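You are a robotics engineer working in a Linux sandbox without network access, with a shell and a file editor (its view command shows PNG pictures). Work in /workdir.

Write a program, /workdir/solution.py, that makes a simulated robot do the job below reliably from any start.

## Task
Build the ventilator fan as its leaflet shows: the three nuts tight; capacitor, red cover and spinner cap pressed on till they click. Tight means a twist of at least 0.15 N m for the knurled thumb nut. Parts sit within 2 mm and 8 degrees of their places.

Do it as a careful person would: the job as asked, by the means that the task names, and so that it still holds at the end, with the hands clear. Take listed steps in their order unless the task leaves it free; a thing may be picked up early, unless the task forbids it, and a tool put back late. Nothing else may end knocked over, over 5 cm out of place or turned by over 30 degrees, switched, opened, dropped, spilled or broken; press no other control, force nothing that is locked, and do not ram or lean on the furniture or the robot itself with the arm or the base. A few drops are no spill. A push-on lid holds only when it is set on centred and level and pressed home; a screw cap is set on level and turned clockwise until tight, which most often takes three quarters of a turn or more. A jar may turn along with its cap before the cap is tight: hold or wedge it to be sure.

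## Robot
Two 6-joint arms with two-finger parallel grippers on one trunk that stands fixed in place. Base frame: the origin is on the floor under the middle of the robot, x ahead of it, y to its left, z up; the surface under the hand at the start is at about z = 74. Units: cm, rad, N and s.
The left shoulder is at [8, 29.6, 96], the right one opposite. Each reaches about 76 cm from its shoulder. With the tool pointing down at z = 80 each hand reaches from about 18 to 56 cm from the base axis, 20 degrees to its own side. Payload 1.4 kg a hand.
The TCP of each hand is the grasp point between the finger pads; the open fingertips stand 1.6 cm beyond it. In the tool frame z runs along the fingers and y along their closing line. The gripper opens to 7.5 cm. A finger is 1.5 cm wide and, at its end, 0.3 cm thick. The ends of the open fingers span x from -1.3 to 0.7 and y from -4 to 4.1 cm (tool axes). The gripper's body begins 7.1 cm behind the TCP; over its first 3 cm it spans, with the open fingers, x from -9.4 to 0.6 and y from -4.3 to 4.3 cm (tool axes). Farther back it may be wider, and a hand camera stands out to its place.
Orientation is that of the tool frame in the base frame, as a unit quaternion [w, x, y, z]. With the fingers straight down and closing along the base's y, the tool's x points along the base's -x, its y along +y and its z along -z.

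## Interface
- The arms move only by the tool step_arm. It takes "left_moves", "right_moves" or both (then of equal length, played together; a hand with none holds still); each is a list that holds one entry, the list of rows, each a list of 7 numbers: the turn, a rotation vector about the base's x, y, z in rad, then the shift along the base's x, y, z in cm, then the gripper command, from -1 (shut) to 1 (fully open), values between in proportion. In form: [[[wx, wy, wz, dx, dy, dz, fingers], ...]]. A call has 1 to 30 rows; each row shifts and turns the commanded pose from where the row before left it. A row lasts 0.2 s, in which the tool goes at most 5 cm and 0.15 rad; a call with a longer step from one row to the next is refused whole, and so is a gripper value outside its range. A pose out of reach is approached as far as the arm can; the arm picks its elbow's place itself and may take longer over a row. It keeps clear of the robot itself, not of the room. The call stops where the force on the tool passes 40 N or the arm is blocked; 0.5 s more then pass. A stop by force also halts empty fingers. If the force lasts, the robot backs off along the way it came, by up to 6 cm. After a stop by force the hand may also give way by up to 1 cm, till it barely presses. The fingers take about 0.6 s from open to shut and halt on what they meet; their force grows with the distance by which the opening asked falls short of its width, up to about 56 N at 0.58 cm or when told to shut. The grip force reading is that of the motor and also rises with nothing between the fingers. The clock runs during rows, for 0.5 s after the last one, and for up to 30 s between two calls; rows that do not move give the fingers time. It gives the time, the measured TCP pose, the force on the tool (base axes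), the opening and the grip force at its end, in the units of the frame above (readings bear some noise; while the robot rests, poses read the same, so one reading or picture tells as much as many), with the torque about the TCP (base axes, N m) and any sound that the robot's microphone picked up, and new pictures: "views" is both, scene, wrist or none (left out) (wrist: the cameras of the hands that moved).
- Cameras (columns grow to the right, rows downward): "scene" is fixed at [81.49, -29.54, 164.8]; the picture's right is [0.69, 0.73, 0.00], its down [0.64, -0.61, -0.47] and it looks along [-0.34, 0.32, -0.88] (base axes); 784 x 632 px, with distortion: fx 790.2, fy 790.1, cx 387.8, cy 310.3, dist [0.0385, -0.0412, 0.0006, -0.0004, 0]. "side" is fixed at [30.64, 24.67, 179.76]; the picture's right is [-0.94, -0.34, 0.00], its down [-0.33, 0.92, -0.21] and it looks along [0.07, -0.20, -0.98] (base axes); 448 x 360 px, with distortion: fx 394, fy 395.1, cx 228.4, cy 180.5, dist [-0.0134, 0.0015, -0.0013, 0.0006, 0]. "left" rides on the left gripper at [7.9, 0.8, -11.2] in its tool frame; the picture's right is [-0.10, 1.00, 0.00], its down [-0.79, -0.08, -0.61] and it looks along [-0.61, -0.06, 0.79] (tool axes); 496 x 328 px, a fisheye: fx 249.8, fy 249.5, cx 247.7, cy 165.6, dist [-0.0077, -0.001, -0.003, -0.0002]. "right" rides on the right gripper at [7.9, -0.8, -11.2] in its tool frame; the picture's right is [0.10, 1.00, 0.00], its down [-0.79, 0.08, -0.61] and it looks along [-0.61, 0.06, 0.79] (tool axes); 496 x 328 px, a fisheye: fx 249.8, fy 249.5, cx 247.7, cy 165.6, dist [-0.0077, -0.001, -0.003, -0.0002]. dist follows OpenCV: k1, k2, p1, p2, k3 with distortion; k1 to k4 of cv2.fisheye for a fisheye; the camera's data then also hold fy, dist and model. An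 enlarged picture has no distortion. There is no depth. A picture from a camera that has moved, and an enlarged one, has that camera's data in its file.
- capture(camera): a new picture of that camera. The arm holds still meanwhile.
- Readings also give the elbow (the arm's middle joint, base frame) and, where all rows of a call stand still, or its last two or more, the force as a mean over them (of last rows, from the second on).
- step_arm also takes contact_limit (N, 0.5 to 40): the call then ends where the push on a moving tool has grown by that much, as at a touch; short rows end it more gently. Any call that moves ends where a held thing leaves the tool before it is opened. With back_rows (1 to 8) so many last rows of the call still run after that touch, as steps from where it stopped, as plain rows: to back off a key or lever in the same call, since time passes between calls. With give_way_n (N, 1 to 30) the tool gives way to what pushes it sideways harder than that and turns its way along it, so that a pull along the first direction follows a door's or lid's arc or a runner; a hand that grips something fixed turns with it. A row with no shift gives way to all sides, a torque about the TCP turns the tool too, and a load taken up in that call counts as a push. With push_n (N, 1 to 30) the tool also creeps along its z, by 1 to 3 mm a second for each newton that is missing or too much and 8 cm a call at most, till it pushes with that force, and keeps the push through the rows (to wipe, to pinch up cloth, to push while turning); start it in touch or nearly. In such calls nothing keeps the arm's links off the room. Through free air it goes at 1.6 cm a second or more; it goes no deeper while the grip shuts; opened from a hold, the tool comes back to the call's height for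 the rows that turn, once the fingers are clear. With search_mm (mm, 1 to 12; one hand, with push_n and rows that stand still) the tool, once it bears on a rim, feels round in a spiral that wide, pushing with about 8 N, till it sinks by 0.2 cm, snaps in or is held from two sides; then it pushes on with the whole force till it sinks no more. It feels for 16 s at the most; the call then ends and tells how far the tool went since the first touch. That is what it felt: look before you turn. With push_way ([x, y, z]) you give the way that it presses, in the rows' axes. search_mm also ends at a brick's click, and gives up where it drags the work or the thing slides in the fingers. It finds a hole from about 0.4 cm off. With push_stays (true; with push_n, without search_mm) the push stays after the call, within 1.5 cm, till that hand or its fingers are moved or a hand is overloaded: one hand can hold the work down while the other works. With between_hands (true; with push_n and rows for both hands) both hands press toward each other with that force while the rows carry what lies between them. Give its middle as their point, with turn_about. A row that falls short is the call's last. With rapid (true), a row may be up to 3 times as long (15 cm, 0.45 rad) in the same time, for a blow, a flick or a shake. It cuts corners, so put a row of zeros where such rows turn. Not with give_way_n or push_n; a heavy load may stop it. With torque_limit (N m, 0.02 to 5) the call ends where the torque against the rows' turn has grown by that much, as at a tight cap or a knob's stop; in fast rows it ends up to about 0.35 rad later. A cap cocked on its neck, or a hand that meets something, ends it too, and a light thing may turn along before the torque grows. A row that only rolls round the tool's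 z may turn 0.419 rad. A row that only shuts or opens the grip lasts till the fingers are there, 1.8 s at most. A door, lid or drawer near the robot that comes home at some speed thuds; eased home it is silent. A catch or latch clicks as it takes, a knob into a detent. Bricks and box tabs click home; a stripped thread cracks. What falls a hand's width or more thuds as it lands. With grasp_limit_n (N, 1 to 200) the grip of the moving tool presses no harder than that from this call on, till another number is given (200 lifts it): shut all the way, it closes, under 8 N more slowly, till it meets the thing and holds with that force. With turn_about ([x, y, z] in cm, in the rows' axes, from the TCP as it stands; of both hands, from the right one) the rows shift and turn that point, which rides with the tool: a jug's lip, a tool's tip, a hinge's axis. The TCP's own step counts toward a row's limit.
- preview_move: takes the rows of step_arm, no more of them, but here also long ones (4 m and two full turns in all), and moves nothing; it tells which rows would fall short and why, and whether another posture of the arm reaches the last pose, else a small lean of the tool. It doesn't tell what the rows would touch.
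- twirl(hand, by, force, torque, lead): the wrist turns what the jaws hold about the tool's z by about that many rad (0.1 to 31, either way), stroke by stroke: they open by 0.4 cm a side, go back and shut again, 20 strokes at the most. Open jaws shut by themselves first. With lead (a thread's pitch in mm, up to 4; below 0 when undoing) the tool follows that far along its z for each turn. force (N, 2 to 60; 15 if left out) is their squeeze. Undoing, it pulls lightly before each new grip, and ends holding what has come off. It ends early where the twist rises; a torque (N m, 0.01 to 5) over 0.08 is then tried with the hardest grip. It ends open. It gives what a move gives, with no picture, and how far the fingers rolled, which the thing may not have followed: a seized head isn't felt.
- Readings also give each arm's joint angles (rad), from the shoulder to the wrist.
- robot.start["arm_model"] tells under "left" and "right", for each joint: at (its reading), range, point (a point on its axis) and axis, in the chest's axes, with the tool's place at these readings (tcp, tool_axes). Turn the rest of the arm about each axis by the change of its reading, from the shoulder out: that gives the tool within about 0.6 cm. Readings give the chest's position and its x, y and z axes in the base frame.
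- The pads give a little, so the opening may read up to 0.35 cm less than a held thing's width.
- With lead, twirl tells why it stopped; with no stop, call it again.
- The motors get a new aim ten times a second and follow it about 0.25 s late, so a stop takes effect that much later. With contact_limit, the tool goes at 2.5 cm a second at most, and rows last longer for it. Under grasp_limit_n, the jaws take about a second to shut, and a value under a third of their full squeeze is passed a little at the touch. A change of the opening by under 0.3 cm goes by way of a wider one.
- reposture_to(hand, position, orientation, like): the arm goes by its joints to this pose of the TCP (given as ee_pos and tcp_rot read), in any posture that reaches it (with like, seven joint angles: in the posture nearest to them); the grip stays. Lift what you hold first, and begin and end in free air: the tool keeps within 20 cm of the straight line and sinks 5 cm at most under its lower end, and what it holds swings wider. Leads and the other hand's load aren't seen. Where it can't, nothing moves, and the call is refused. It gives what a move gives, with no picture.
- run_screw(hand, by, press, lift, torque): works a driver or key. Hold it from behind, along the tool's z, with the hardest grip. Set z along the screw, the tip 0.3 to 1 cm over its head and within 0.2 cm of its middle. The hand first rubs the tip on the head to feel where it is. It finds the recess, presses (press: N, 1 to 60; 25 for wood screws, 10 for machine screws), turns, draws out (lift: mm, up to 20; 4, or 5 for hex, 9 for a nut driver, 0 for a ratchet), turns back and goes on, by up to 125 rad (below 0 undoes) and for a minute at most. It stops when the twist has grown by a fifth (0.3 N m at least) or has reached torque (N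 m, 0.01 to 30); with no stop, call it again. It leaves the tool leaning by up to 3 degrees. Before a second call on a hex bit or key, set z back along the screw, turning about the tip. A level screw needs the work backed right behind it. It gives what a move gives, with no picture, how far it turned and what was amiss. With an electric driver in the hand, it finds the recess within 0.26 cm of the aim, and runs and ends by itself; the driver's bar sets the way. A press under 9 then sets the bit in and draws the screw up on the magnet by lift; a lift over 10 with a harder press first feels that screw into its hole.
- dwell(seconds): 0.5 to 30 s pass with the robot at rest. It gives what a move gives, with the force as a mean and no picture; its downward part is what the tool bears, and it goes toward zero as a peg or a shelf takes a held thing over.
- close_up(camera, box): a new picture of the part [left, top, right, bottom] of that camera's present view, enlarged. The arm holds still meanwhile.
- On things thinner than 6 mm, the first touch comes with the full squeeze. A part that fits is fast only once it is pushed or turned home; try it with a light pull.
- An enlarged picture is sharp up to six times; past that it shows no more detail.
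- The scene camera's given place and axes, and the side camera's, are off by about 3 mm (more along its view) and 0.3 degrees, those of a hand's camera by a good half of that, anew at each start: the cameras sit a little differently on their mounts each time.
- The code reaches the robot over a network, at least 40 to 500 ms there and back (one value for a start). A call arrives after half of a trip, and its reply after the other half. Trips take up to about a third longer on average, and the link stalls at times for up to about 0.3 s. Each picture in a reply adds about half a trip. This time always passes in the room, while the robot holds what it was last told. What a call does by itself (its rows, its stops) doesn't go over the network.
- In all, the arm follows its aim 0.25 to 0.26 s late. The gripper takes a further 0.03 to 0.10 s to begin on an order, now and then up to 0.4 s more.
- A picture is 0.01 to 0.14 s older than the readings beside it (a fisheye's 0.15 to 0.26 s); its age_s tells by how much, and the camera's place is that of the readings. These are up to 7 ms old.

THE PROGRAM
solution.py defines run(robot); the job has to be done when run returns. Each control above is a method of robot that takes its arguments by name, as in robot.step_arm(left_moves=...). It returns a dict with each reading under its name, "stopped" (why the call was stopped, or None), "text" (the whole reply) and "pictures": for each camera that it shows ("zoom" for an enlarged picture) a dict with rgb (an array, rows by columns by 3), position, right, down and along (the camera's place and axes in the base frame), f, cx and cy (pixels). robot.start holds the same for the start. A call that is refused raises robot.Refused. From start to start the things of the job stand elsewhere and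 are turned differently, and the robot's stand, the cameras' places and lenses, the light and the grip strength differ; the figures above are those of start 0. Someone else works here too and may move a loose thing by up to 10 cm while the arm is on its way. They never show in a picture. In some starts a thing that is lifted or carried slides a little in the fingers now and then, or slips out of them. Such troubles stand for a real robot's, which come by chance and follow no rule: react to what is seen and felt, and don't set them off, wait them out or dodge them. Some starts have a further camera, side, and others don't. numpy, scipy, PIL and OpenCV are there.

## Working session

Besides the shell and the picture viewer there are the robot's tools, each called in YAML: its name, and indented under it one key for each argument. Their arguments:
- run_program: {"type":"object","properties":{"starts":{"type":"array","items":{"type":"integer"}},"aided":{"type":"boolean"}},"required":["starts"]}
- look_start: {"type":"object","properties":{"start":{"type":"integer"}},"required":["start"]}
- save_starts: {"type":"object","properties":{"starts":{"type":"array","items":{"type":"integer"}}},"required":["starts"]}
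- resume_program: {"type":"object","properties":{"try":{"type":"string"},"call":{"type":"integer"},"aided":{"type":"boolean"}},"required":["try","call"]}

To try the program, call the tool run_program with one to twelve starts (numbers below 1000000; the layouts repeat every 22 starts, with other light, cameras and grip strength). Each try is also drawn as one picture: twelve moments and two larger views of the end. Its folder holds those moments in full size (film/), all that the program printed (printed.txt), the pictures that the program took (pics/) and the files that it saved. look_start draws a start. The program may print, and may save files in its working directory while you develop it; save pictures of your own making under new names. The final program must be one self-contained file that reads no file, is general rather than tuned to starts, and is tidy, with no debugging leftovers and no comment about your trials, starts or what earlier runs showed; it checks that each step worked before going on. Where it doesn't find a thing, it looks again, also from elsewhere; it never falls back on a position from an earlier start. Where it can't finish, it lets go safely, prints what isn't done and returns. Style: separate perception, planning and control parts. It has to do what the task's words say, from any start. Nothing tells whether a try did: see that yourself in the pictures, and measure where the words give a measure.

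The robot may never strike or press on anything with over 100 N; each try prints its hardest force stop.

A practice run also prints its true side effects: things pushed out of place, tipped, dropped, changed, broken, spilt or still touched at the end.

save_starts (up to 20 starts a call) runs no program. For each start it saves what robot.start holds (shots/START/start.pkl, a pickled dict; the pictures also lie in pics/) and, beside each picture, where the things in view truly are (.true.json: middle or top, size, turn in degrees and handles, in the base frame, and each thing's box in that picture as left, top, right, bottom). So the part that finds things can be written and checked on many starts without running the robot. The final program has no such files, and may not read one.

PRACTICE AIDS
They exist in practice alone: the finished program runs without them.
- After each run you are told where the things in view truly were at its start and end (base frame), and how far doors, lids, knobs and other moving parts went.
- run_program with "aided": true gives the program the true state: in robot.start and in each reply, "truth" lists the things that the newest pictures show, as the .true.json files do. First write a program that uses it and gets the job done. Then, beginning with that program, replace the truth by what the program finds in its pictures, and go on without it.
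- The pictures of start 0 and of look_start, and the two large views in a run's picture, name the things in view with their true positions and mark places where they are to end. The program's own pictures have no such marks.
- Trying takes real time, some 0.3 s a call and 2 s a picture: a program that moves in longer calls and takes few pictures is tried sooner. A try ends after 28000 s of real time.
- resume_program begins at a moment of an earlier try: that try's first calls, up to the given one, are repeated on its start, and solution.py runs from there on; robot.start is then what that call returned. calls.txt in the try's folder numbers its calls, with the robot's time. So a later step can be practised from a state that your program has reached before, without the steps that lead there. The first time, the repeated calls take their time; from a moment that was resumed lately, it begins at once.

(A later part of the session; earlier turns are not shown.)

```bash
cd /workdir && sed -n 290,570p src/j_job.py
```

```text
            self.arm.close_in(self.tool_at(gate + 0.3))
            if self.press_in() if self.step.clicks and gate == self.step.gates[-1] else self.lower(height):
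                return
        raise Setback(f"the {self.step.kind.name} does not go in")

    def set_in(self, errand):
        """Brings the held part to its place, as far down as the fingers can take it."""
        release = errand.destination()
        if release is None:
            raise Setback(f"no way to set the {self.step.kind.name} in")
        self.place = inverse(self.room.frame.at) @ release
        short = THREAD_START - 0.05 if self.step.kind is NUT else self.place[2, 3] - self.step.place[2, 3]
        self.place[:3, 3] = self.step.place[:3, 3]
        gates = self.step.gates
        self.bench.travel(self.arm, self.tool_at(gates[0] + 2.2))
        self.arrived = True
        for gate, height in zip(gates, [gate + 0.7 for gate in gates[1:]] + [short]):
            self.pass_gate(gate, height)
        self.aside, self.entered = np.zeros(3), True

    def misfit(self):
        """How far over its seat the part is seen, and its tilt; None if it is not seen there."""
        thing = self.thing
        self.bench.look_at_frame(self.arm)
        thing.at = self.seat()
        spread = spread_of([0.08, 0.08, 0.4], [0.06, 0.06, 0.03], pivot=thing.kind.middle)
        fit = self.bench.sight(self.arm, thing, spread)
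        seen = Thing(thing.kind, fit.at)
        return (seen.middle[2] - thing.middle[2], seen.tilt) if fit.score > 0.17 else None

    def press_home(self, height, force):
        """Presses on the part's top with the fingertips."""
        arm, hold = self.arm, pose(DOWN, EZ * (self.thing.kind.height + FINGERTIP))
        places = [(0.0, at) for at in turns_of(self.seat(), 0)]
        place, _ = best_release(self.room, arm, hold, self.step.rim - 0.6, places, 4, self.room.without(self.thing))
        if place is None:
            raise Setback(f"no room to press the {self.step.kind.name} home")
        above = shifted(place @ hold, EZ * max(height + 2, self.step.gates[0] - self.thing.kind.height + 1.5))
        arm.asked = self.step.rim
        self.bench.travel(arm, above)
        arm.close_in(shifted(place @ hold, EZ * (height + 0.2)))
        arm.push(force, 3.0)
        arm.back_to(above)

    def secure(self):
        """Presses the part home till it sits. It tells whether the part is seen in its place at all."""
        forces = (20, 28, 35) if self.step.clicks else (6, 12, 20)
        for presses in range(len(forces) + 1):
            if (seen := self.misfit()) is None:
                return False
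            height, tilt = seen
            sits = height < 0.17 + 0.06 * presses and tilt < 0.1 + 0.02 * presses
            if self.clicked or sits and (not self.step.clicks or presses == len(forces)):
                return True
            if presses < len(forces):
                self.press_home(max(height, 0), forces[presses])
        raise Setback(f"the {self.step.kind.name} does not sit right")

    @property
    def nut_height(self):
        return max(THREAD_START - PITCH * self.turns, 0)

    def regrip_nut(self, look):
        """Opens the fingers, turns the hand back and centres it on the nut again."""
        arm = self.arm
        arm.asked = NUT_OPENING
        arm.glide(self.tool_at(self.nut_height + 0.1), spin=1.6, wait=1, rest=1, rapid=True)
        if look:
            self.bench.look_at_frame(arm)
        goal = self.tool_at(self.nut_height)
        for _ in range(2):
            error = offset_between(arm.tool, goal)
            if 0.18 < max(norm(error[:2]), abs(error[2])) < 0.7:
                arm.nudge(0.8 * error, 1)
        if norm(offset_between(arm.tool, goal)[:3]) > 0.4:
            arm.back_to(self.tool_at(3))
            arm.close_in(goal)

    def turn_nut(self, angle, gently):
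        """Grips the nut and turns it clockwise. It tells whether that took a tight nut's twist."""
        arm, start = self.arm, self.arm.tool
        sinking = PITCH * angle / (2 * np.pi) + 0.4 * (self.turns < 1)
        end = turned(self.tool_at(self.nut_height - sinking), -angle * EZ, self.seat()[:3, 3])
        arm.asked = 0
        stopped = arm.glide(end, spin=0.6 if gently else 1.4, wait=1, rest=1, torque_limit=TIGHT, rapid=not gently)
        twist = arm.reading("wrist_torque")[2]
        self.turns += (wrap(yaw_of(start @ inverse(arm.tool)) - 2) + 2) / (2 * np.pi)
        if stopped:
            arm.send([np.r_[SAG * EZ, 0, 0, 0]])
        return bool(stopped) or twist > TIGHT

    def reach_nut(self):
        """Brings the hand that can make the longer strokes to the nut. It gives the angle of a stroke."""
        hold, things = pose(DOWN, (FINGERTIP + 0.5) * EZ), self.room.without(self.thing)
        strokes = {arm: nut_stroke(self.room, arm, self.step, hold, things) for arm in self.bench.arms}
        arm = self.arm = max(strokes, key=lambda arm: strokes[arm][1] + 0.4 * (arm is self.arm))
        start, angle = strokes[arm]
        if start is None:
            raise Setback("no room to turn the nut")
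        self.place, arm.hold, arm.asked = inverse(self.room.frame.at) @ start, hold, NUT_OPENING
        self.bench.travel(arm, self.tool_at(3))
        self.bench.look_at_frame(arm)
        arm.close_in(self.tool_at(self.nut_height))
        return angle

    def screw_on(self):
        """Turns the nut down its stud stroke by stroke till it is tight. It tells whether the nut is there at all."""
        angle, stalls = self.reach_nut(), 0
        for stroke in range(90):
            self.thing.at = self.seat(self.nut_height)
            gently = self.nut_height < 0.06 or stalls > 0
            if stroke:
                self.regrip_nut(stroke % 3 == 1 or gently)
            stalls = stalls + 1 if self.turn_nut(min(angle, 2.0) if gently else angle, gently) else 0
            there = abs(self.arm.opening - 2.1) < 0.25
            if not there or stalls == 2 or self.turns > 11:
                break
        tool = self.arm.tool
        self.arm.set_fingers(NUT_OPENING)
        self.bench.withdraw(self.arm, tool, self.thing)
        if there and stalls < 2:
            raise Setback("the nut does not get tight")
        return there

    def finish(self):
        """Makes the part fast and leaves it. It tells whether the part is seen or felt in its place."""
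        if self.arm.load:
            self.bench.let_go(self.arm)
        elif self.step.kind is not NUT:
            self.bench.travel(self.arm, self.tool_at(self.step.gates[0] + 3))
        return self.screw_on() if self.step.kind is NUT else self.secure()


# ======================================================================================
# Control: the job
# ======================================================================================

class Job(Bench):
    def __init__(self, robot):
        super().__init__(robot)
        self.steps, self.setback = leaflet(), None

    def prepare(self):
        """Finds all things."""
        if {FRAME, BOARD} & set(self.room.missing()):
            self.survey()
        self.sweep([FRAME])
        if {FRAME, BOARD} & set(self.room.missing()):
            raise Setback("the frame or the board is not to be seen")
        for arm in self.arms:
            self.calibrate(arm)
        self.clear_doubts()
        self.sweep(KIT)
        self.clear_doubts()

    def clear_doubts(self, kind=None):
        for thing in self.room.loose(kind):
            if thing.doubtful:
                self.reconsider(thing)

    def site_frame(self):
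        """Stands the frame where both arms work well, after clearing that place."""
        if (site := choose_site(self.room, self.arms)) is None or site is self.room.frame.at:
            return
        self.clear_doubts()
        for thing in in_the_way(self.room, site):
            if not (errand := removal(self.room, self.arms, thing, [Thing(FRAME, site)])):
                raise Setback(f"no way to move the {thing.kind.name} aside")
            self.shift(errand)
        if not (errand := first_feasible([Siting(self.room, arm, site) for arm in self.arms])):
            raise Setback("no way to move the frame")
        self.shift(errand)

    def fetch(self, step):
        """Gets a part into a hand in a way that suits its place, and gives that errand."""
        for _ in range(6):
            self.clear_doubts(step.kind)
            errand = next_errand(self.room, self.arms, step) if self.room.loose(step.kind) else None
            if isinstance(errand, Fitting):
                self.take(errand)
                return errand
            if errand:
                self.shift(errand)
            elif step.kind in self.room.missing():
                self.find(step.kind)
            else:
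                for thing in self.room.loose(step.kind):
                    thing.doubtful = True
                raise Setback(f"no way to take the {step.kind.name}")
        raise Setback(f"the {step.kind.name} does not come to lie well")

    def bring(self, step):
        """Fetches a part and sets it in. One that slips out right over its place may have fallen into it."""
        errand = self.fetch(step)
        arm, fitter = errand.arm, Fitter(self, errand.arm, step, errand.thing)
        try:
            fitter.set_in(errand)
        except Setback:
            if not (arm.lost_load and fitter.arrived):
                raise
            arm.load, arm.asked, fitter.aside = None, arm.grip.opening, np.zeros(3)
            arm.back_to(fitter.tool_at(step.gates[0] + 3))
        self.room.frame.fitted.append(errand.thing)
        step.fitter = fitter

    def fit(self, step):
        if not step.fitter:
            self.bring(step)
        if not step.fitter.finish():
            thing = step.fitter.thing
            self.room.things.remove(thing)
            count = len(self.room.of_kind(step.kind))
            self.survey()
            if len(self.room.of_kind(step.kind)) > count or step.kind is NUT or not step.fitter.entered:
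                self.room.frame.fitted.remove(thing)
                step.fitter = None
                raise Setback(f"the {step.kind.name} is not in its place")
            self.room.things.append(thing)
        step.done = True

    def find_frame(self, lost):
        frames = self.room.of_kind(FRAME)
        if frames and frames[0].fitted:
            if lost:
                self.park(*self.arms)
                if (at := frame_in_scene(self.link.scene(), frames[0], 5)) is not None:
                    frames[0].move_to(at)
                    frames[0].error = 0.8
        elif not frames or lost or frames[0].doubtful and frames[0].misses:
            self.room.things = self.room.without(*frames)
            self.survey()
            self.sweep([FRAME])
            if FRAME in self.room.missing():
                raise Setback("the frame is not to be seen")

    def recover(self, setback):
        """Gets the hands clear and empty again, and makes sure of the frame."""
        for arm in self.arms:
            if arm.lost_load:
                self.room.things.remove(arm.load)
                self.room.last_missed, arm.load = arm.tool[:3, 3], None
            if arm.tool[2, 3] < TABLE + 15 and (q := raised(arm, arm.tool, TABLE + 16)) is not None:
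                arm.back_to(arm.calibration.tool(q))
            if arm.load and arm.load.kind in (FRAME, ROTOR):
                self.put_down(arm, None)
            elif arm.load:
                self.put_down(arm, Errand(self.room, arm, arm.load).destination())
        self.find_frame(isinstance(setback, FrameLost))

    def attempt(self, work, *arguments, tries=6):
        """Does a piece of work, and after a setback does it again. It tells whether it got done."""
        for _ in range(tries):
            try:
                if self.setback:
                    self.recover(self.setback)
                self.setback = None
                work(*arguments)
                return True
            except Setback as setback:
                print(f"Setback: {setback}.")
                self.setback = setback
        return False

    def build(self):
        if self.attempt(self.prepare):
            self.attempt(self.site_frame)
            for step in self.steps:
                if not self.attempt(self.fit, step, tries=8):
                    break
        self.attempt(self.park, *self.arms)
        return [step.kind.name for step in self.steps if not step.done]


def run(robot):
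    undone = Job(robot).build()
    print("Not done: " + ", ".join(undone) + "." if undone else "The fan is built.")
```

```bash
cd /workdir && cat src/d_parts.py src/c_robot.py
```

```text
# ======================================================================================
# Models: the fan's parts. Each has its origin in the middle of its underside
# ======================================================================================

STUDS = [4.8 * np.array([np.cos(a), np.sin(a)]) for a in np.radians([-90, 30, 150])]
CLIP, HOLDER, ROTOR_FOOT = (-6.2, -4.8), (5.8, -5.2), 1.13


def sleeve(bore, radius, low, high, colour, x=0.0, y=0.0, chamfer=0.0, **options):
    profile = [(bore, low), (radius, low), (radius, high), (bore, high)]
    if chamfer:
        profile[2:] = [(radius, high), (bore + chamfer, high), (bore, high - chamfer)]
    return Lathe(profile, colour, x, y, **options)


def ears(low, high, bore, colour):
    solids = []
    for x, y in STUDS:
        solids.append(sleeve(bore, 0.75, low, high, colour, x, y))
        solids.append(Box((1.2, 1.1, high - low), (0.8 * x, 0.8 * y, (low + high) / 2), colour,
                          np.arctan2(y, x), weight=0))
    return solids


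class Kind:
    """What all things of one sort share.

    patch is what catches the eye: its colour, its width and the height of its middle. period is the turn
    about z after which they look the same (0 for any turn). bands are the places for the fingers: the
    width there, and from which height to which.
    """

    def __init__(self, name, solids, patch, period=0.0, bands=(), two_ended=False):
        self.name, self.solids, self.patch = name, solids, patch
        self.period, self.bands, self.two_ended = period, bands, two_ended
        self.outline = Body(solids).outline()
        self.height, self.radius = self.outline[:, 2].max(), norm(self.outline[:, :2]).max()
        self.middle = EZ * self.height / 2
        self.cloud = np.vstack([solid.cloud() for solid in solids])


FRAME = Kind("frame", [
    Box((17, 15, 0.3), (0, 0, 0.55), "plate", bevel=0.08),
    Box((5.0, 1.6, 0.01), (0, 5.83, 0.705), "white"),
    Lathe([(2.75, 0.7), (3.34, 0.7), (3.34, 2.85), (3.03, 2.85), (3.03, 2.4), (2.75, 2.4)], "grey", blind=[0]),
    sleeve(1.54, 2.75, 0.7, 0.9, "grey", blind=[0, 1]),
    Lathe([(1.21, 0.7), (1.54, 0.7), (1.54, 1.79), (1.29, 1.79), (1.21, 1.71)], "grey", blind=[0, 1]),
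    sleeve(0.58, 1.21, 0.7, 1.2, "grey", blind=[0, 1]),
    sleeve(1.28, 1.53, 0.7, 2.1, "black", *CLIP, chamfer=0.13),
    Box((3.18, 2.2, 0.97), (*HOLDER, 1.185), "brown", bevel=0.03),
    Box((2.48, 1.3, 0.01), (*HOLDER, 1.675), "brown"),
    *ears(0.7, 1.4, 0.0, "grey"),
    *(Lathe([(0, 1.4), (0.22, 1.4), (0.22, 6.55), (0.1, 6.7), (0, 6.7)], "steel", *stud) for stud in STUDS),
    sleeve(0, 0.5, 0, 0.4, "grey", weight=0),
], ("grey", 6.7, 1.8), 2 * np.pi, [(6.7, 1.3, 2.85)])
BOARD = Kind("board", [
    Box((27.05, 16.25, 1.2), (0, 0, 0.6), "wood", bevel=0.1),
    sleeve(0.48, 1.58, 1.2, 2.05, "brown", 10.5),
    *(sleeve(0, 0.2, 1.2, 2.7, "steel", 5.1, y) for y in (-5.4, 0, 5.4)),
    *(sleeve(0, 0.22, 1.2, 1.7, "steel", *at) for at in ((-5.7, -5.4), (-5.7, 0), (-5.7, 5.4), (-0.3, 5.4))),
], ("wood", 20, 1.0), 2 * np.pi)
LEAFLET = Kind("leaflet", [
    Sheet([(0, -21, 0), (0, 21, 0), (15.3, 21, 25.7), (15.3, -21, 25.7), (0, -21, 0)], "white"),
    Sheet([(0, -21, 0), (19.5, -21, 0), (19.5, 21, 0), (0, 21, 0)], "white"),
], ("white", 35, 13), 2 * np.pi)
CAPACITOR = Kind("capacitor", [
    Lathe([(0, 0), (1.26, 0), (1.26, 2.1), (1.26, 3.9), (1.26, 4.83), (1.12, 5.0), (0, 5.0)],
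          ["white", "blank", "print", "white", "white", "white", "white"], blind=[2, 3]),
], ("white", 3.2, 2.5), bands=[(2.5, 2.2, 4.8)])
FUSE = Kind("fuse carrier", [
    Box((2.4, 1.2, 2.0), (0, 0, 1.0), "blank", bevel=0.1),
    Box((1.7, 0.8, 0.1), (0, 0, 1.95), "print", weight=0),
], ("white", 2.2, 1.0), np.pi, [((2.4, 1.2), 0.85, 2.0)])
COVER = Kind("red cover", [
    Box((3.9, 2.9, 3.1), (0, 0, 1.55), "red", bevel=0.25),
], ("red", 4.0, 1.55), np.pi, [((3.9, 2.9), 1.0, 2.9)])
TUBE = Kind("tube", [
    sleeve(0.27, 0.6, 0, 4.0, "black", chamfer=0.08),
], ("black", 2.0, 2.0), bands=[(1.2, 1.5, 4.0)], two_ended=True)
BEARING = Kind("bearing", [
    Lathe([(0.42, 0), (0.6, 0), (0.95, 0), (1.2, 0), (1.2, 0.75), (1.15, 0.8), (0.95, 0.8), (0.6, 0.8), (0.47, 0.8),
           (0.42, 0.75)], ["steel", "red", "steel", "steel", "steel", "steel", "red", "steel", "steel", "steel"]),
], ("red", 2.2, 0.7), bands=[(2.4, 0.3, 0.8)], two_ended=True)
STATOR = Kind("stator", [
    sleeve(1.75, 3.0, 0.78, 3.02, "steel"),
    Lathe([(1.9, 3.05), (2.6, 3.05), (2.61, 3.44), (2.5, 3.7), (2.25, 3.8), (2.0, 3.7), (1.89, 3.44)], "copper",
          smooth=range(7), blind=[0, 1]),
    sleeve(1.9, 2.6, 0, 0.75, "copper", weight=0),
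], ("copper", 6.0, 3.2), bands=[(6.0, 1.6, 3.0)], two_ended=True)
ROTOR = Kind("rotor", [
    sleeve(0, 0.39, 0, 1.46, "steel", blind=[2]),
    sleeve(0, 1.636, 1.46, 3.47, "steel"),
    sleeve(0, 0.39, 3.47, 6.27, "steel"),
    Lathe([(0, 6.27), (0.288, 6.27), (0.288, 9.9), (0.2, 10), (0, 10)], "steel"),
], ("steel", 3.3, 2.5), bands=[(0.78, 4.7, 6.2), (0.58, 6.7, 9.8)])
SPACER = Kind("nylon spacer", [
    sleeve(0.42, 0.75, 0, 1.0, "white", chamfer=0.06),
], ("white", 1.5, 0.5), bands=[(1.5, 0.25, 1.0)], two_ended=True)
SHIELD = Kind("end shield", [
    sleeve(1.2, 3.35, 0, 1.57, "grey", blind=[0, 3]),
    sleeve(0.57, 1.58, 1.57, 2.75, "grey", blind=[0]),
    *ears(1.25, 1.6, 0.28, "grey"),
], ("grey", 6.7, 1.3), 2 * np.pi / 3, [(3.16, 1.8, 2.75)])
NUT = Kind("nut", [
    Lathe([(0.26, 0), (0.7, 0), (0.7, 0.48), (1.063, 0.48), (1.063, 1.4), (0.29, 1.4), (0.26, 1.37)], "brass"),
], ("brass", 2.2, 0.9), bands=[(2.16, 0.48, 1.4)])
COLLAR = Kind("collar", [
    sleeve(0.315, 0.9, 0, 0.9, "orange", chamfer=0.05),
], ("orange", 1.8, 0.5), bands=[(1.8, 0.2, 0.9)], two_ended=True)
BLADE = [(1.3, -0.58, 0.25), (3.73, -1.73, 0.25), (4.95, -2.12, 0.25), (5.83, -1.6, 0.25), (6.2, 0, 0.7),
         (5.83, 1.6, 1.15), (4.95, 2.12, 1.15), (3.73, 1.73, 1.15), (1.3, 0.58, 1.15)]
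PROPELLER = Kind("propeller", [
    Lathe([(0.31, 0), (1.49, 0), (1.49, 2.12), (1.41, 2.2), (0.31, 2.2)], "teal"),
    *(Sheet(carry(upright(0, 0, 0, k * 2 * np.pi / 5), BLADE), "teal") for k in range(5)),
], ("teal", 11.0, 0.9), 2 * np.pi / 5, [(3.0, 1.35, 2.2)])
CAP = Kind("spinner cap", [
    Lathe([(0, 0), (1.1, 0), (1.1, 1.1), (0.89, 1.55), (0.18, 1.98), (0, 1.98)], "white", smooth=[2, 3, 4]),
], ("white", 2.2, 0.9), bands=[(2.2, 0.25, 1.1)])


class Thing(Body):
    """One thing in the room.

    error is how far off its place may be, and rival another pose that would have looked the same.
    fitted are the parts that it bears; misses counts the failed tries to take it.
    """

    def __init__(self, kind, at, error=0.6):
        super().__init__(kind.solids, at)
        self.kind, self.error, self.fitted = kind, error, []
        self.rival, self.doubtful, self.misses = None, False, 0

    @property
    def middle(self):
        return carry(self.at, self.kind.middle)

    @property
    def tilt(self):
        return angle_between(self.at[:3, 2], EZ)

    def outline(self):
        return carry(self.at, self.kind.outline)

    def move_to(self, at):
        for part in self.fitted:
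            part.at = at @ inverse(self.at) @ part.at
        self.at = at


class Step:
    """A part's place on the frame.

    gates are its heights where it meets what guides it in. leans are those that the hand may have, short is
    how far over its seat the fingers may leave it, and rim the opening at which they can press on its top.
    """

    def __init__(self, kind, place, gates, rim, period=0.0, leans=(0.0,), short=0.0, on_shaft=False, clicks=False):
        self.kind, self.place, self.gates = kind, pose(None, place), [gate - place[2] for gate in gates]
        self.rim, self.period, self.leans, self.short = rim, period, leans, short
        self.on_shaft, self.clicks = on_shaft, clicks
        self.fitter, self.done = None, False


def leaflet():
    foot, shoulder, tip = ROTOR_FOOT, ROTOR_FOOT + 6.27, ROTOR_FOOT + 10
    return [
        Step(CAPACITOR, (*CLIP, 0.8), [2.1], 0.6, clicks=True),
        Step(FUSE, (*HOLDER, 1.1), [1.67], 0.2, np.pi),
        Step(COVER, (*HOLDER, 0.7), [3.1, 1.67], 1.0, np.pi, clicks=True),
        *(Step(TUBE, (*stud, 1.4), [6.7], 0.7, short=0.5) for stud in STUDS),
        Step(BEARING, (0, 0, 1.2), [1.79], 1.5, short=0.5),
        Step(STATOR, (0, 0, 1.62), [2.85, 2.07], 4.3),
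        Step(ROTOR, (0, 0, foot), [3.98, 3.2, 2.0], 0.1, leans=degrees(-35, 55)),
        Step(SPACER, (0, 0, foot + 3.47), [tip, shoulder], 1.0, short=1.0, on_shaft=True),
        Step(BEARING, (0, 0, foot + 4.47), [tip, shoulder], 1.5, short=0.5, on_shaft=True),
        Step(SHIELD, (0, 0, 4.17), [tip - 1.4, 5.45], 2.0, 2 * np.pi / 3, on_shaft=True),
        *(Step(NUT, (*stud, 5.77), [6.7], 1.2) for stud in STUDS),
        Step(COLLAR, (0, 0, shoulder), [tip], 1.0, short=0.5, on_shaft=True),
        Step(PROPELLER, (0, 0, shoulder + 0.9), [tip], 1.6, on_shaft=True),
        Step(CAP, (0, 0, shoulder + 3.1), [tip], 0.9, on_shaft=True, clicks=True),
    ]


KIT = [BOARD, FRAME] + [step.kind for step in leaflet()]


# ======================================================================================
# Models: the arms and their grippers
# ======================================================================================

SIDES = {"left": 1.0, "right": -1.0}
LOWEST = np.array([-2.583, -1.535, 0.3, -1.535, 0.035, -2.059])
HIGHEST = np.array([3.019, 2.059, 3.054, 1.535, 3.106, 2.059])
UPPER_ARM, FOREARM, WRIST, HAND = 26.4, np.array([24.5, 0, 6.0]), 7.4, np.array([4.4, 0, 16.63])
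DOWN = np.diag([-1.0, 1, -1])
FINGERTIP, WIDEST = 1.6, 7.5


def tool_turn(heading, tilt=0.0):
    """Fingers that close level and lean from straight down toward a heading."""
    return rot([0, 0, heading]) @ rot([0, -tilt, 0]) @ DOWN


class Linkage:
    """The six joints of one arm."""

    def __init__(self, side, chest):
        self.sign = SIDES[side]
        self.base = np.array(chest) + [6, 30 * self.sign, 0]

    def chain(self, q):
        """The tool's pose, and a point on each joint's axis."""
        swivel = rot([0, 0, -self.sign * q[0]])
        shoulder = self.base + 2 * swivel[:, 0]
        elbow = shoulder + swivel @ [UPPER_ARM * np.sin(q[1]), 0, UPPER_ARM * np.cos(q[1])]
        wrist = elbow + swivel @ rot([0, q[1] + q[2] - np.pi / 2, 0]) @ FOREARM
        turn = swivel @ rot([0, q[1] + q[2] + q[3] - np.pi, 0])
        knuckle = wrist - WRIST * turn[:, 2]
        turn = turn @ rot([self.sign * (q[4] - np.pi / 2), 0, 0]) @ rot([0, 0, self.sign * q[5]]) @ DOWN
        return pose(turn, knuckle + turn @ HAND), np.array([self.base, shoulder, elbow, wrist, knuckle])

    def tool(self, q):
        return self.chain(q)[0]

    def joints(self, tool):
        """The joint angles for a pose of the tool, whatever their limits; None if it is too far."""
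        x, y, z = tool[:3, 3] - tool[:3, :3] @ HAND - self.base
        swivel = np.arctan2(y, x)
        turn = rot([0, 0, -swivel]) @ tool[:3, :3] @ DOWN
        pitch, roll = np.arctan2(turn[0, 2], turn[2, 2]), np.arctan2(turn[1, 0], turn[1, 1])
        lean = -np.arcsin(np.clip(turn[1, 2], -1, 1))
        out, up, lower = np.hypot(x, y) - 2 + WRIST * np.sin(pitch), z + WRIST * np.cos(pitch), norm(FOREARM)
        cosine = (out ** 2 + up ** 2 - UPPER_ARM ** 2 - lower ** 2) / (2 * UPPER_ARM * lower)
        if abs(cosine) > 1:
            return None
        bend = np.arccos(cosine)
        shoulder = np.arctan2(out, up) - np.arctan2(lower * np.sin(bend), UPPER_ARM + lower * cosine)
        elbow = bend + np.arctan2(FOREARM[2], FOREARM[0])
        return np.array([-self.sign * swivel, shoulder, elbow, pitch - shoulder - elbow + np.pi,
                         np.pi / 2 + self.sign * lean, self.sign * roll])

    def loads(self, q):
        """Roughly the torques of the arm's own weight on its three level joints, in N m."""
        tool, points = self.chain(q)
        out = unit(points[1] - points[0])
        masses = np.array([points[2], points[3], (points[4] + tool[:3, 3]) / 2]) @ out
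        return np.array([0.1 * (masses[k:] - points[k + 1] @ out).sum() for k in range(3)])


def limit_margin(q):
    return min((q - LOWEST).min(), (HIGHEST - q).min())


FINGER_SECTIONS = [(FINGERTIP, -0.55, 0.22), (-1.1, -3.2, 0.65), (-3.9, -6.0, 2.1), (-5.0, -9.4, 2.8),
                   (-6.6, -9.4, 2.8)]
PALM = [Box((10.2, 9.2, 2.4), (-4.5, 0, -7.8), weight=0), Box((7, 6, 14), (-5, 0, -16), weight=0)]
CAMERA_MOUNT = [Box((10, 2, 1.2), (3.5, 0, -12.2), weight=0),
                Hull([(x, y, z) for x, z in ((8.9, -10.4), (6.9, -12), (10.4, -12.4), (8.4, -13.9)) for y in (-2, 2)])]


@functools.cache
def finger_solids(tenths):
    """Both fingers at an opening in mm; each section gives z, the least x and the thickness."""
    return [Hull([(x, side * (tenths / 20 + y), z) for z, least, thickness in pair
                  for x in (least, 0.6) for y in (0, thickness)])
            for pair in itertools.pairwise(FINGER_SECTIONS) for side in (-1, 1)]


def gripper_body(tool, opening):
    return Body(finger_solids(round(10 * opening)) + PALM, tool)
```

```bash
cd /workdir && cat src/g_finding.py src/f_calibration.py
```

```text
# ======================================================================================
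# Perception: finding things anywhere in a picture
# ======================================================================================

WORKPLACE = np.array([[17.0, -49.0], [82.0, 52.0]])

# For each material its brightness, redness and blueness against the table's, and how far they vary.
# Some have a second look: in glare, or where they mirror the board.
GLARE = (0.9, 0.06, 0.06), (0.2, 0.09, 0.09)
PALETTE = {
    "table": [((0.0, 0.005, 0.0), (0.2, 0.03, 0.03))],
    "plate": [((0.22, 0.0, 0.03), (0.3, 0.035, 0.03))],
    "wood": [((0.1, 0.36, -0.33), (0.35, 0.07, 0.09))],
    "grey": [((0.45, 0.1, 0.05), (0.35, 0.03, 0.035)), GLARE],
    "steel": [((0.05, 0.11, 0.03), (0.5, 0.04, 0.05)), ((0.1, 0.2, -0.05), (0.3, 0.04, 0.05)), GLARE],
    "white": [((0.65, 0.12, 0.02), (0.33, 0.045, 0.055)), GLARE],
    "black": [((-0.9, 0.1, 0.03), (0.3, 0.08, 0.08)), ((-0.65, 0.3, -0.13), (0.22, 0.07, 0.08))],
    "brown": [((-0.45, 0.3, -0.04), (0.35, 0.08, 0.08))],
    "red": [((-0.15, 1.05, 0.03), (0.4, 0.33, 0.09))],
    "copper": [((-0.15, 0.62, -0.45), (0.4, 0.13, 0.17))],
    "orange": [((-0.05, 0.66, -0.68), (0.4, 0.1, 0.18))],
    "brass": [((-0.2, 0.3, -0.77), (0.4, 0.07, 0.17))],
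    "teal": [((0.12, -0.62, 0.13), (0.35, 0.18, 0.06))],
}


def stitched(whole, tiles, zoom=2.7):
    """One enlarged picture from tiles, each brought to the exposure of the whole picture."""
    size = tuple(int(zoom * side) for side in whole["rgb"].shape[1::-1])
    result = {**whole, "rgb": np.zeros((size[1], size[0], 3), np.uint8)}
    result.update({key: zoom * whole[key] for key in ("f", "cx", "cy")})
    for tile in tiles:
        def mapping(target):
            scale = target["f"] / tile["f"]
            return np.array([[scale, 0, target["cx"] - scale * tile["cx"]],
                             [0, scale, target["cy"] - scale * tile["cy"]]])
        same = cv2.warpAffine(whole["rgb"], mapping(whole), tile["rgb"].shape[1::-1], flags=cv2.WARP_INVERSE_MAP)
        pair = np.array([image[::6, ::6].reshape(-1, 3) for image in (same, tile["rgb"])], float)
        pair = pair[:, ((pair > 25) & (pair < 235)).all((0, 2))]
        gain = np.median(pair[0] / pair[1], 0) if pair.size else np.ones(3)
        cv2.warpAffine(cv2.transform(tile["rgb"], np.diag(gain)), mapping(result), size, result["rgb"],
                       cv2.INTER_LINEAR, cv2.BORDER_TRANSPARENT)
    return result


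def in_workplace(points):
    return ((points[..., :2] > WORKPLACE[0]) & (points[..., :2] < WORKPLACE[1])).all(-1)


def pixel_grid(low, high, count):
    return np.stack(np.meshgrid(*np.linspace(low, high, count).T), -1).reshape(-1, 2)


def attitudes(kind, tilts):
    """The turns that a thing may have at these tilts, in steps fine enough for a fit to start from."""
    stride = np.clip(0.6 / max(kind.radius, kind.height / 2), 0.1, 0.5)
    for tilt in tilts:
        if tilt % 180 == 0:
            spins, yaws = [0], np.arange(0, max(kind.period, stride), stride)
        else:
            spins, yaws = [0, np.pi / 2] if kind.period else [0], np.arange(0, 2 * np.pi, stride)
        if tilt <= 90 or not kind.two_ended:
            for spin, yaw in itertools.product(spins, yaws):
                yield rot(yaw * EZ) @ rot(np.radians(tilt) * EX) @ rot(spin * EZ)


class Finder:
    """Looks for things in one view: first for patches of their colour, then for their edges.

    For a hand's view, hand is the gripper. That camera also sees things from their shaded side.
    """

    def __init__(self, view, room, hand=None):
        self.view, self.room, self.hiding = view, room, [hand] if hand else []
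        self.latitude = np.float32([2.0, 1.2, 1.2] if hand else [1, 1, 1])
        self.scale = view.scale(view.at_height(view.size / 2, TABLE))
        self.shrink = min(1.0, 9 / self.scale)
        small = cv2.resize(view.rgb, None, fx=self.shrink, fy=self.shrink, interpolation=cv2.INTER_AREA)
        self.hues = cv2.transform(np.log(small + np.float32(12)), np.array([[1 / 3] * 3, [1, -1, 0], [0, -1, 1]]))
        self.hues -= self.table_hue()
        self.hues[..., 0] -= self.lighting()
        self.likeness = functools.cache(self._likeness)

    def sample(self, image, pixels):
        places = np.clip((pixels + 0.5) * self.shrink, 0, np.array(image.shape[1::-1]) - 1).astype(int)
        return image[places[:, 1], places[:, 0]]

    def known(self, rays):
        """Distance along each ray to the known thing that it meets first, and the colour there."""
        depth, colours = np.full(len(rays), np.inf), np.full(len(rays), "table", object)
        for body in self.room.things + self.hiding:
            distance, colour = body.cast(self.view.eye, rays)
            nearer = distance < depth
            depth[nearer], colours[nearer] = distance[nearer], colour[nearer]
        return depth, colours

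    def table_hue(self):
        pixels = pixel_grid([0, 0], self.view.size - 1, 70)
        x, y, _ = self.view.at_height(pixels, TABLE).T
        colours = self.known(self.view.rays(pixels))[1]
        plain = np.isin(colours, ["table", "plate", "wood"])
        inner = plain & (x > 24) & (x < 68) & (np.abs(y) < 40)
        chosen = inner if inner.sum() > 200 else plain
        hues = self.sample(self.hues, pixels[chosen]) - [PALETTE[colour][0][0] for colour in colours[chosen]]
        typical = np.abs(hues - np.median(hues, 0))[:, 1:].max(1)
        return np.median(hues[typical <= np.median(typical)], 0)

    def lighting(self):
        """How much brighter than elsewhere the table is round each pixel."""
        coarse = cv2.resize(self.hues, None, fx=0.125, fy=0.125, interpolation=cv2.INTER_NEAREST)
        table = np.float32((np.abs(coarse) < [0.7, 0.05, 0.04]).all(-1))
        total, weight = (cv2.GaussianBlur(image, (0, 0), 3.0) for image in (table * coarse[..., 0], table))
        return cv2.resize(total / (weight + 0.02), self.hues.shape[1::-1])

    def _likeness(self, colour):
        """From 0 to 1 for each pixel: how much it looks like a material."""
        if colour in ("print", "blank"):
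            white = cv2.morphologyEx(self.likeness("white"), cv2.MORPH_CLOSE, np.ones((5, 5)))
            ink = cv2.morphologyEx(self.hues[..., 0], cv2.MORPH_BLACKHAT, np.ones((5, 5))) > 0.12
            inked = np.minimum(6 * cv2.GaussianBlur(cv2.erode(white, np.ones((3, 3))) * ink, (0, 0), 2.0), 1)
            return white * (0.3 + 0.7 * (inked if colour == "print" else 1 - inked))
        latitude = 1 if colour in ("table", "plate") else self.latitude
        misses = np.min([np.square((self.hues - middle) / (tolerance * latitude)).sum(-1)
                         for middle, tolerance in np.float32(PALETTE[colour])], 0)
        likeness = 1 / (1 + (misses / 5) ** 3)
        return likeness if colour in ("table", "plate") else likeness * (1 - self.likeness("table"))

    def patches(self, kind, count):
        """The pixels at which the patches most like a kind's lie."""
        colour, width, height = kind.patch
        coarse = min(1.0, 8 / (width * self.scale * self.shrink))
        likeness = cv2.resize(self.likeness(colour), None, fx=coarse, fy=coarse, interpolation=cv2.INTER_AREA)
        size = width * self.scale * self.shrink * coarse
        blobs = cv2.GaussianBlur(likeness, (0, 0), 0.33 * size) - cv2.GaussianBlur(likeness, (0, 0), 0.8 * size)
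        rows, columns = np.nonzero((blobs >= cv2.dilate(blobs, np.ones((5, 5)))) & (blobs > 0.04))
        pixels = (np.stack([columns, rows], 1)[np.argsort(-blobs[rows, columns])] + 0.5) / (coarse * self.shrink) - 0.5
        pixels = pixels[in_workplace(self.view.at_height(pixels, TABLE + height))]
        return [pixel for pixel in pixels if not self.explained(pixel, kind) and self.on_table(pixel, width)][:count]

    def explained(self, pixel, kind):
        """Whether most of a patch's colour belongs to things that are known already."""
        colour, width, _ = kind.patch
        pixels = pixel_grid(pixel - 0.45 * width * self.scale, pixel + 0.45 * width * self.scale, 7)
        likeness = self.sample(self.likeness(colour), pixels)
        colours = self.known(self.view.rays(pixels))[1]
        return likeness @ np.isin(colours, ["table", "wood", "plate", "brown"]) < 0.4 * likeness.sum()

    def on_table(self, pixel, width):
        """Whether a patch has the table or the board round it, as the leaflet's drawings have not."""
        angles = np.linspace(0, 2 * np.pi, 40)[:, None]
        ring = pixel + (0.6 * width + 1.5) * self.scale * np.hstack([np.cos(angles), np.sin(angles)])
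        grounds = [self.sample(self.likeness(colour), ring) for colour in ("table", "wood", "plate")]
        return np.max(grounds, 0).mean() > 0.25

    def colour_score(self, thing):
        """From 0 to 1: how well the picture shows the colours that a thing would have."""
        corners = self.view.project(thing.outline())
        pixels = pixel_grid(corners.min(0), corners.max(0), 22)
        pixels = pixels[self.view.shows(pixels)]
        rays = self.view.rays(pixels)
        depth, colours = thing.cast(self.view.eye, rays)
        colours[depth >= self.known(rays)[0]] = ""
        shown = [(self.sample(self.likeness(colour), pixels[colours == colour])) for colour in set(colours) - {""}]
        return sum(v.mean() * len(v) ** 0.5 for v in shown) / (sum(len(v) ** 0.5 for v in shown) + 1e-9)

    def starts(self, kind, pixel, turn):
        """The poses with this turn in which a thing would rest with its patch at a pixel."""
        patch, foot = turn[:, 2] * kind.patch[2], (kind.outline @ turn[2]).min()
        for level in {self.room.support(self.view.at_height(pixel, TABLE + z)) for z in (0, 2, 4)}:
            yield pose(turn, self.view.at_height(pixel, level - foot + patch[2]) - patch)

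    def steadiness(self, thing):
        """From 0 to 1: how likely a thing is to lie so. It needs something under it, and room."""
        corners = thing.outline()
        lowest = corners[corners[:, 2] < corners[:, 2].min() + 0.15].mean(0)
        gap = min([other.distance(np.vstack([corners, thing.middle])).min() for other in self.room.things] + [9])
        if abs(self.room.support(lowest) - lowest[2]) > 0.45 or gap < -0.4:
            return 0.0
        if thing.tilt < 0.1:
            return 1.0
        propped = gap < 0.3 and lowest[2] < TABLE + 0.4 and thing.kind.height < 2 * thing.kind.radius
        return 0.8 if abs(thing.tilt - np.pi / 2) < 0.12 else 0.7 if propped or thing.tilt > 3.04 else 0.5

    def best_pose(self, kind, pixel, tilts):
        """The likeliest pose of a thing at a patch, and its merit."""
        scale = self.view.scale(self.view.at_height(pixel, TABLE))
        leeway = 0.5 + 0.15 * max(kind.patch[1], 1.5 * kind.height)
        view = self.view.around(pixel, (np.hypot(kind.radius, kind.height) + 0.5 + leeway) * scale, 360)
        reach = leeway * scale * view.f / self.view.f
        others = [body for body in self.room.things if self.near(body, pixel, kind)] + self.hiding
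        guesses = []
        for turn in attitudes(kind, tilts):
            for at in self.starts(kind, pixel, turn):
                edges = Edges(view, Body(kind.solids, at), others)
                if len(edges.points) > 8:
                    (score, shift), = edges.best_shifts(at, reach)
                    middle = carry(at, kind.middle)
                    at = shifted(at, view.at_height(view.project(middle) + shift, middle[2]) - middle)
                    guesses.append((score * edges.share ** 0.3, Thing(kind, at)))
        guesses = sorted(guesses, key=lambda guess: -guess[0])[:24]
        guesses = sorted(guesses, key=lambda guess: -guess[0] * self.colour_score(guess[1]))
        best, best_merit = None, 0.0
        for _, thing in guesses[:3 if len(tilts) == 1 else 6]:
            for radius in (8, 3):
                fit = fit_pose(view, thing, resting_spread(thing), others, radius)
                thing.at = fit.at
            merit = fit.score * fit.share ** 0.3 * self.colour_score(thing) * self.steadiness(thing)
            if merit > best_merit:
                best, best_merit = thing, merit
        return best, best_merit

    def near(self, thing, pixel, kind):
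        away = thing.middle - self.view.eye
        size = sum(np.hypot(k.radius, k.height) for k in (kind, thing.kind))
        return norm(np.cross(away, self.view.rays(pixel))) < size

    def rival(self, thing):
        """The pose on the other side of the board's edge that would look the same, if there is one."""
        foot = thing.outline()[:, 2].min()
        for level in {self.room.support(thing.middle + shift) for shift in pixel_grid([-2, -2], [2, 2], 3) @ [EX, EY]}:
            if abs(level - foot) > 0.6:
                middle = self.view.at_height(self.view.project(thing.middle), thing.middle[2] + level - foot)
                return shifted(thing.at, middle - thing.middle)
        return None

    def find(self, wanted, tilts, least, spare):
        """Adds to the room the missing things of the wanted kinds that show with at least this merit."""
        wanted = [kind for kind in self.room.missing() if kind in wanted]
        finds = [(*self.best_pose(kind, pixel, tilts), pixel) for kind in dict.fromkeys(wanted)
                 for pixel in self.patches(kind, wanted.count(kind) + spare)]
        for thing, merit, pixel in sorted(finds, key=lambda find: -find[1]):
            if merit < least or thing.kind not in wanted or self.room.is_ruled_out(thing):
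                continue
            if not self.explained(pixel, thing.kind) and self.steadiness(thing):
                wanted.remove(thing.kind)
                thing.rival = self.rival(thing) if thing.kind.radius < 4 else None
                thing.doubtful = thing.kind is not BOARD and (merit < 0.25 or thing.tilt > 0.1)
                self.room.things.append(thing)

    def find_surroundings(self):
        """The wall runs along the board's left. The leaflet stands behind the board and to its right."""
        board, = self.room.of_kind(BOARD)
        at = shifted(upright(*board.at[:2, 3], TABLE), (21, -24, 0))
        view = self.view.around(self.view.project(carry(at, LEAFLET.middle)), 45 * self.scale, 500)
        fit = search_pose(view, Body(LEAFLET.solids, at), spread_of([2.5, 3.5, 0.05], [0.002, 0.002, 0.03]))
        self.room.things.append(Thing(LEAFLET, fit.at if fit.score > 0.2 else at))
        self.room.left = board.middle[1] + 25.5

    def find_missing(self, kinds=tuple(KIT)):
        """Large things first, as they hide others; then clear cases before faint and slanting ones."""
        kinds = set(kinds)
        self.find(kinds & {BOARD, FRAME}, [0], 0.15, 2)
        if self.room.of_kind(BOARD) and not self.room.of_kind(LEAFLET):
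            self.find_surroundings()
        parts = kinds - {BOARD, FRAME}
        self.find(parts & {PROPELLER, SHIELD, STATOR}, [0], 0.25, 2)
        self.find(parts - {FUSE}, [0], 0.33, 10)
        self.find(parts, [0, 90, 180], 0.18, 5)
        self.find(parts, [30, 60, 120, 150], 0.16, 1)


def frame_in_scene(view, frame, error):
    """The pose at which the scene camera shows the frame, if that is about so far from where it is thought."""
    view = view.around(view.project(frame.middle), (14 + 3 * error) * view.scale(frame.middle), 500)
    spread = spread_of([error, error, 0.05], [0.002, 0.002, 0.04])
    solids = [Body(part.solids, part.at) for part in frame.fitted if error < 2]
    fits = [search_pose(view, Body(frame.solids, frame.at @ upright(0, 0, 0, yaw)), spread, solids)
            for yaw in ([0] if error < 2 else degrees(-60, 60, 6))]
    fit = max(fits, key=lambda fit: fit.score)
    return fit.at if fit.score > 0.15 else None
# ======================================================================================
# Perception: where a hand truly is
# ======================================================================================

class Calibration:
    """Learns from the hand's pictures how the true hand lies off its readings (a Kalman filter).

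    The state: joint offsets, sag of the level joints, the base's error, the camera mount's error,
    and the error in the pose of the thing last seen.
    """

    OFFSETS, SAG, BASE, MOUNT, THING = slice(0, 6), slice(6, 9), slice(9, 15), slice(15, 21), slice(21, 27)

    def __init__(self, linkage, mount):
        self.linkage, self.mount = linkage, mount
        self.state = np.zeros(27)
        self.state[self.SAG] = 0.002
        self.spread = np.diag(np.square([0.05] * 6 + [0.0015] * 3 + [1.0, 1.0, 0.15] + [0.002] * 3
                                        + [0.15] * 3 + [0.003] * 3 + [1] * 6))
        self.last_seen = None

    def _bent(self, q, state):
        return state[self.OFFSETS] + np.r_[0, state[self.SAG] * self.linkage.loads(q), 0, 0]

    def _stand(self, state):
        return nudged(pose(None, self.linkage.base), state[self.BASE]) @ pose(None, -self.linkage.base)

    def tool(self, q, state=None):
        state = self.state if state is None else state
        return self._stand(state) @ self.linkage.tool(q + self._bent(q, state))

    def lens(self, state=None):
        """The camera's pose in the tool's frame."""
        return nudged(self.mount, (self.state if state is None else state)[self.MOUNT])

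    def readings(self, tool, margin=0.02):
        """The joint readings at which the true tool has a pose; None if it is out of reach."""
        true = self.linkage.joints(inverse(self._stand(self.state)) @ tool)
        if true is None or limit_margin(true) < margin:
            return None
        q = true - self._bent(true - self.state[self.OFFSETS], self.state)
        return q if limit_margin(q) >= margin else None

    def _as_seen(self, q, state):
        """The last seen thing's pose from the camera."""
        return inverse(self.tool(q, state) @ self.lens(state)) @ nudged(self.last_seen, state[self.THING])

    def _slopes(self, q, state, camera):
        here = camera @ self._as_seen(q, state)
        return here, np.column_stack([offset_between(here, camera @ self._as_seen(q, state + 1e-5 * step)) / 1e-5
                                      for step in np.eye(len(state))])

    def regard(self, at, spread):
        """Makes a thing the subject of the next pictures."""
        self.last_seen, self.state[self.THING] = at, 0
        self.spread[self.THING], self.spread[:, self.THING] = 0, 0
        self.spread[self.THING, self.THING] = spread

    def expect(self, q, noise):
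        """The camera's pose, where the subject should appear, and the spread of that."""
        camera = self.tool(q) @ self.lens()
        here, slopes = self._slopes(q, self.state, camera)
        return camera, here, slopes @ self.spread @ slopes.T + noise

    def learn(self, q, camera, fit, noise):
        """Takes in where the subject did appear, and gives its pose."""
        state = self.state
        for _ in range(3):
            here, slopes = self._slopes(q, state, camera)
            expected = slopes @ self.spread @ slopes.T + noise
            gain = self.spread @ slopes.T @ np.linalg.inv(expected)
            state = self.state + gain @ (offset_between(here, fit.at) + slopes @ (state - self.state))
        kept = np.eye(len(state)) - gain @ slopes
        self.state, self.spread = state, kept @ self.spread @ kept.T + gain @ (noise + fit.spread) @ gain.T
        return nudged(self.last_seen, state[self.THING])


def resting_spread(thing):
    """How a thing at rest may lie off its pose."""
    error, spin = thing.error, 0.3 * thing.error if thing.kind.period else 1e-3
    if thing.tilt < 0.1:
        return spread_of([error, error, 0.06], [0.002, 0.002, spin / max(1, thing.kind.radius / 2)])
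    pivot = thing.middle - thing.at[:3, 3]
    if abs(thing.tilt - np.pi / 2) < 0.1:
        return spread_of([error, error, 0.08], [0.02, 0.02, 0.15], pivot=pivot)
    return spread_of([error, error, 0.25], 0.2, pivot=pivot)


def model_noise(thing, eye):
    """The error that a model's own flaws leave in a fitted pose."""
    sight = thing.middle - eye
    flaw = 0.015 / max(thing.kind.radius, thing.kind.height / 3)
    axes = rot(swing(EZ, unit(sight)))
    return spread_of([0.02, 0.02, flaw * norm(sight)], flaw, axes, thing.middle - thing.at[:3, 3])


def locate(calibration, shot, thing, opening, others, least, again):
    """Corrects a thing's pose, and the calibration, from a hand's picture. It tells whether the thing is there."""
    picture, q = shot
    if thing.rival is not None:
        thing.at = max((thing.at, thing.rival), key=lambda at: sight(
            calibration, shot, Body(thing.solids, at), resting_spread(thing), opening, others).score)
        thing.rival = None
    if not again:
        calibration.regard(thing.at, resting_spread(thing))
    noise = model_noise(thing, picture["position"]) + again * spread_of(0.06, 0.002)
    camera, expected, spread = calibration.expect(q, noise)
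    others = [gripper_body(calibration.tool(q), opening), *others]
    fit = search_pose(View(picture, camera), Body(thing.solids, expected), spread, others)
    offset = offset_between(expected, fit.at)
    if fit.score < least or fit.share < 0.15 or offset @ np.linalg.solve(spread, offset) > 40:
        return False
    thing.move_to(calibration.learn(q, camera, fit, noise))
    thing.error = 0.25
    return True


def sight(calibration, shot, body, spread, opening, others):
    """Fits a body to a hand's picture and leaves the calibration as it is."""
    picture, q = shot
    tool = calibration.tool(q)
    return search_pose(View(picture, tool @ calibration.lens()), body, spread, [gripper_body(tool, opening), *others])


def locate_held(calibration, shot, thing, hold, opening, others):
    """The tool's pose in the frame of the thing that it holds; None if the picture does not show it."""
    tool = calibration.tool(shot[1])
    expected = tool @ inverse(hold)
    pinch = carry(tool, EZ) - expected[:3, 3]
    fits = []
    for slide in (1, 3.5):
        spread = spread_of([0.15 * slide, 0.1, 0.15 * slide], [0.01, 0.06 * slide, 0.01], tool[:3, :3], pinch)
        fits.append(sight(calibration, shot, Body(thing.solids, expected), spread, opening, others))
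        if fits[0].score > 0.35:
            break
    fit = fits[-1] if fits[-1].score > 1.25 * fits[0].score else fits[0]
    return inverse(fit.at) @ tool if fit.score > 0.17 else None
```

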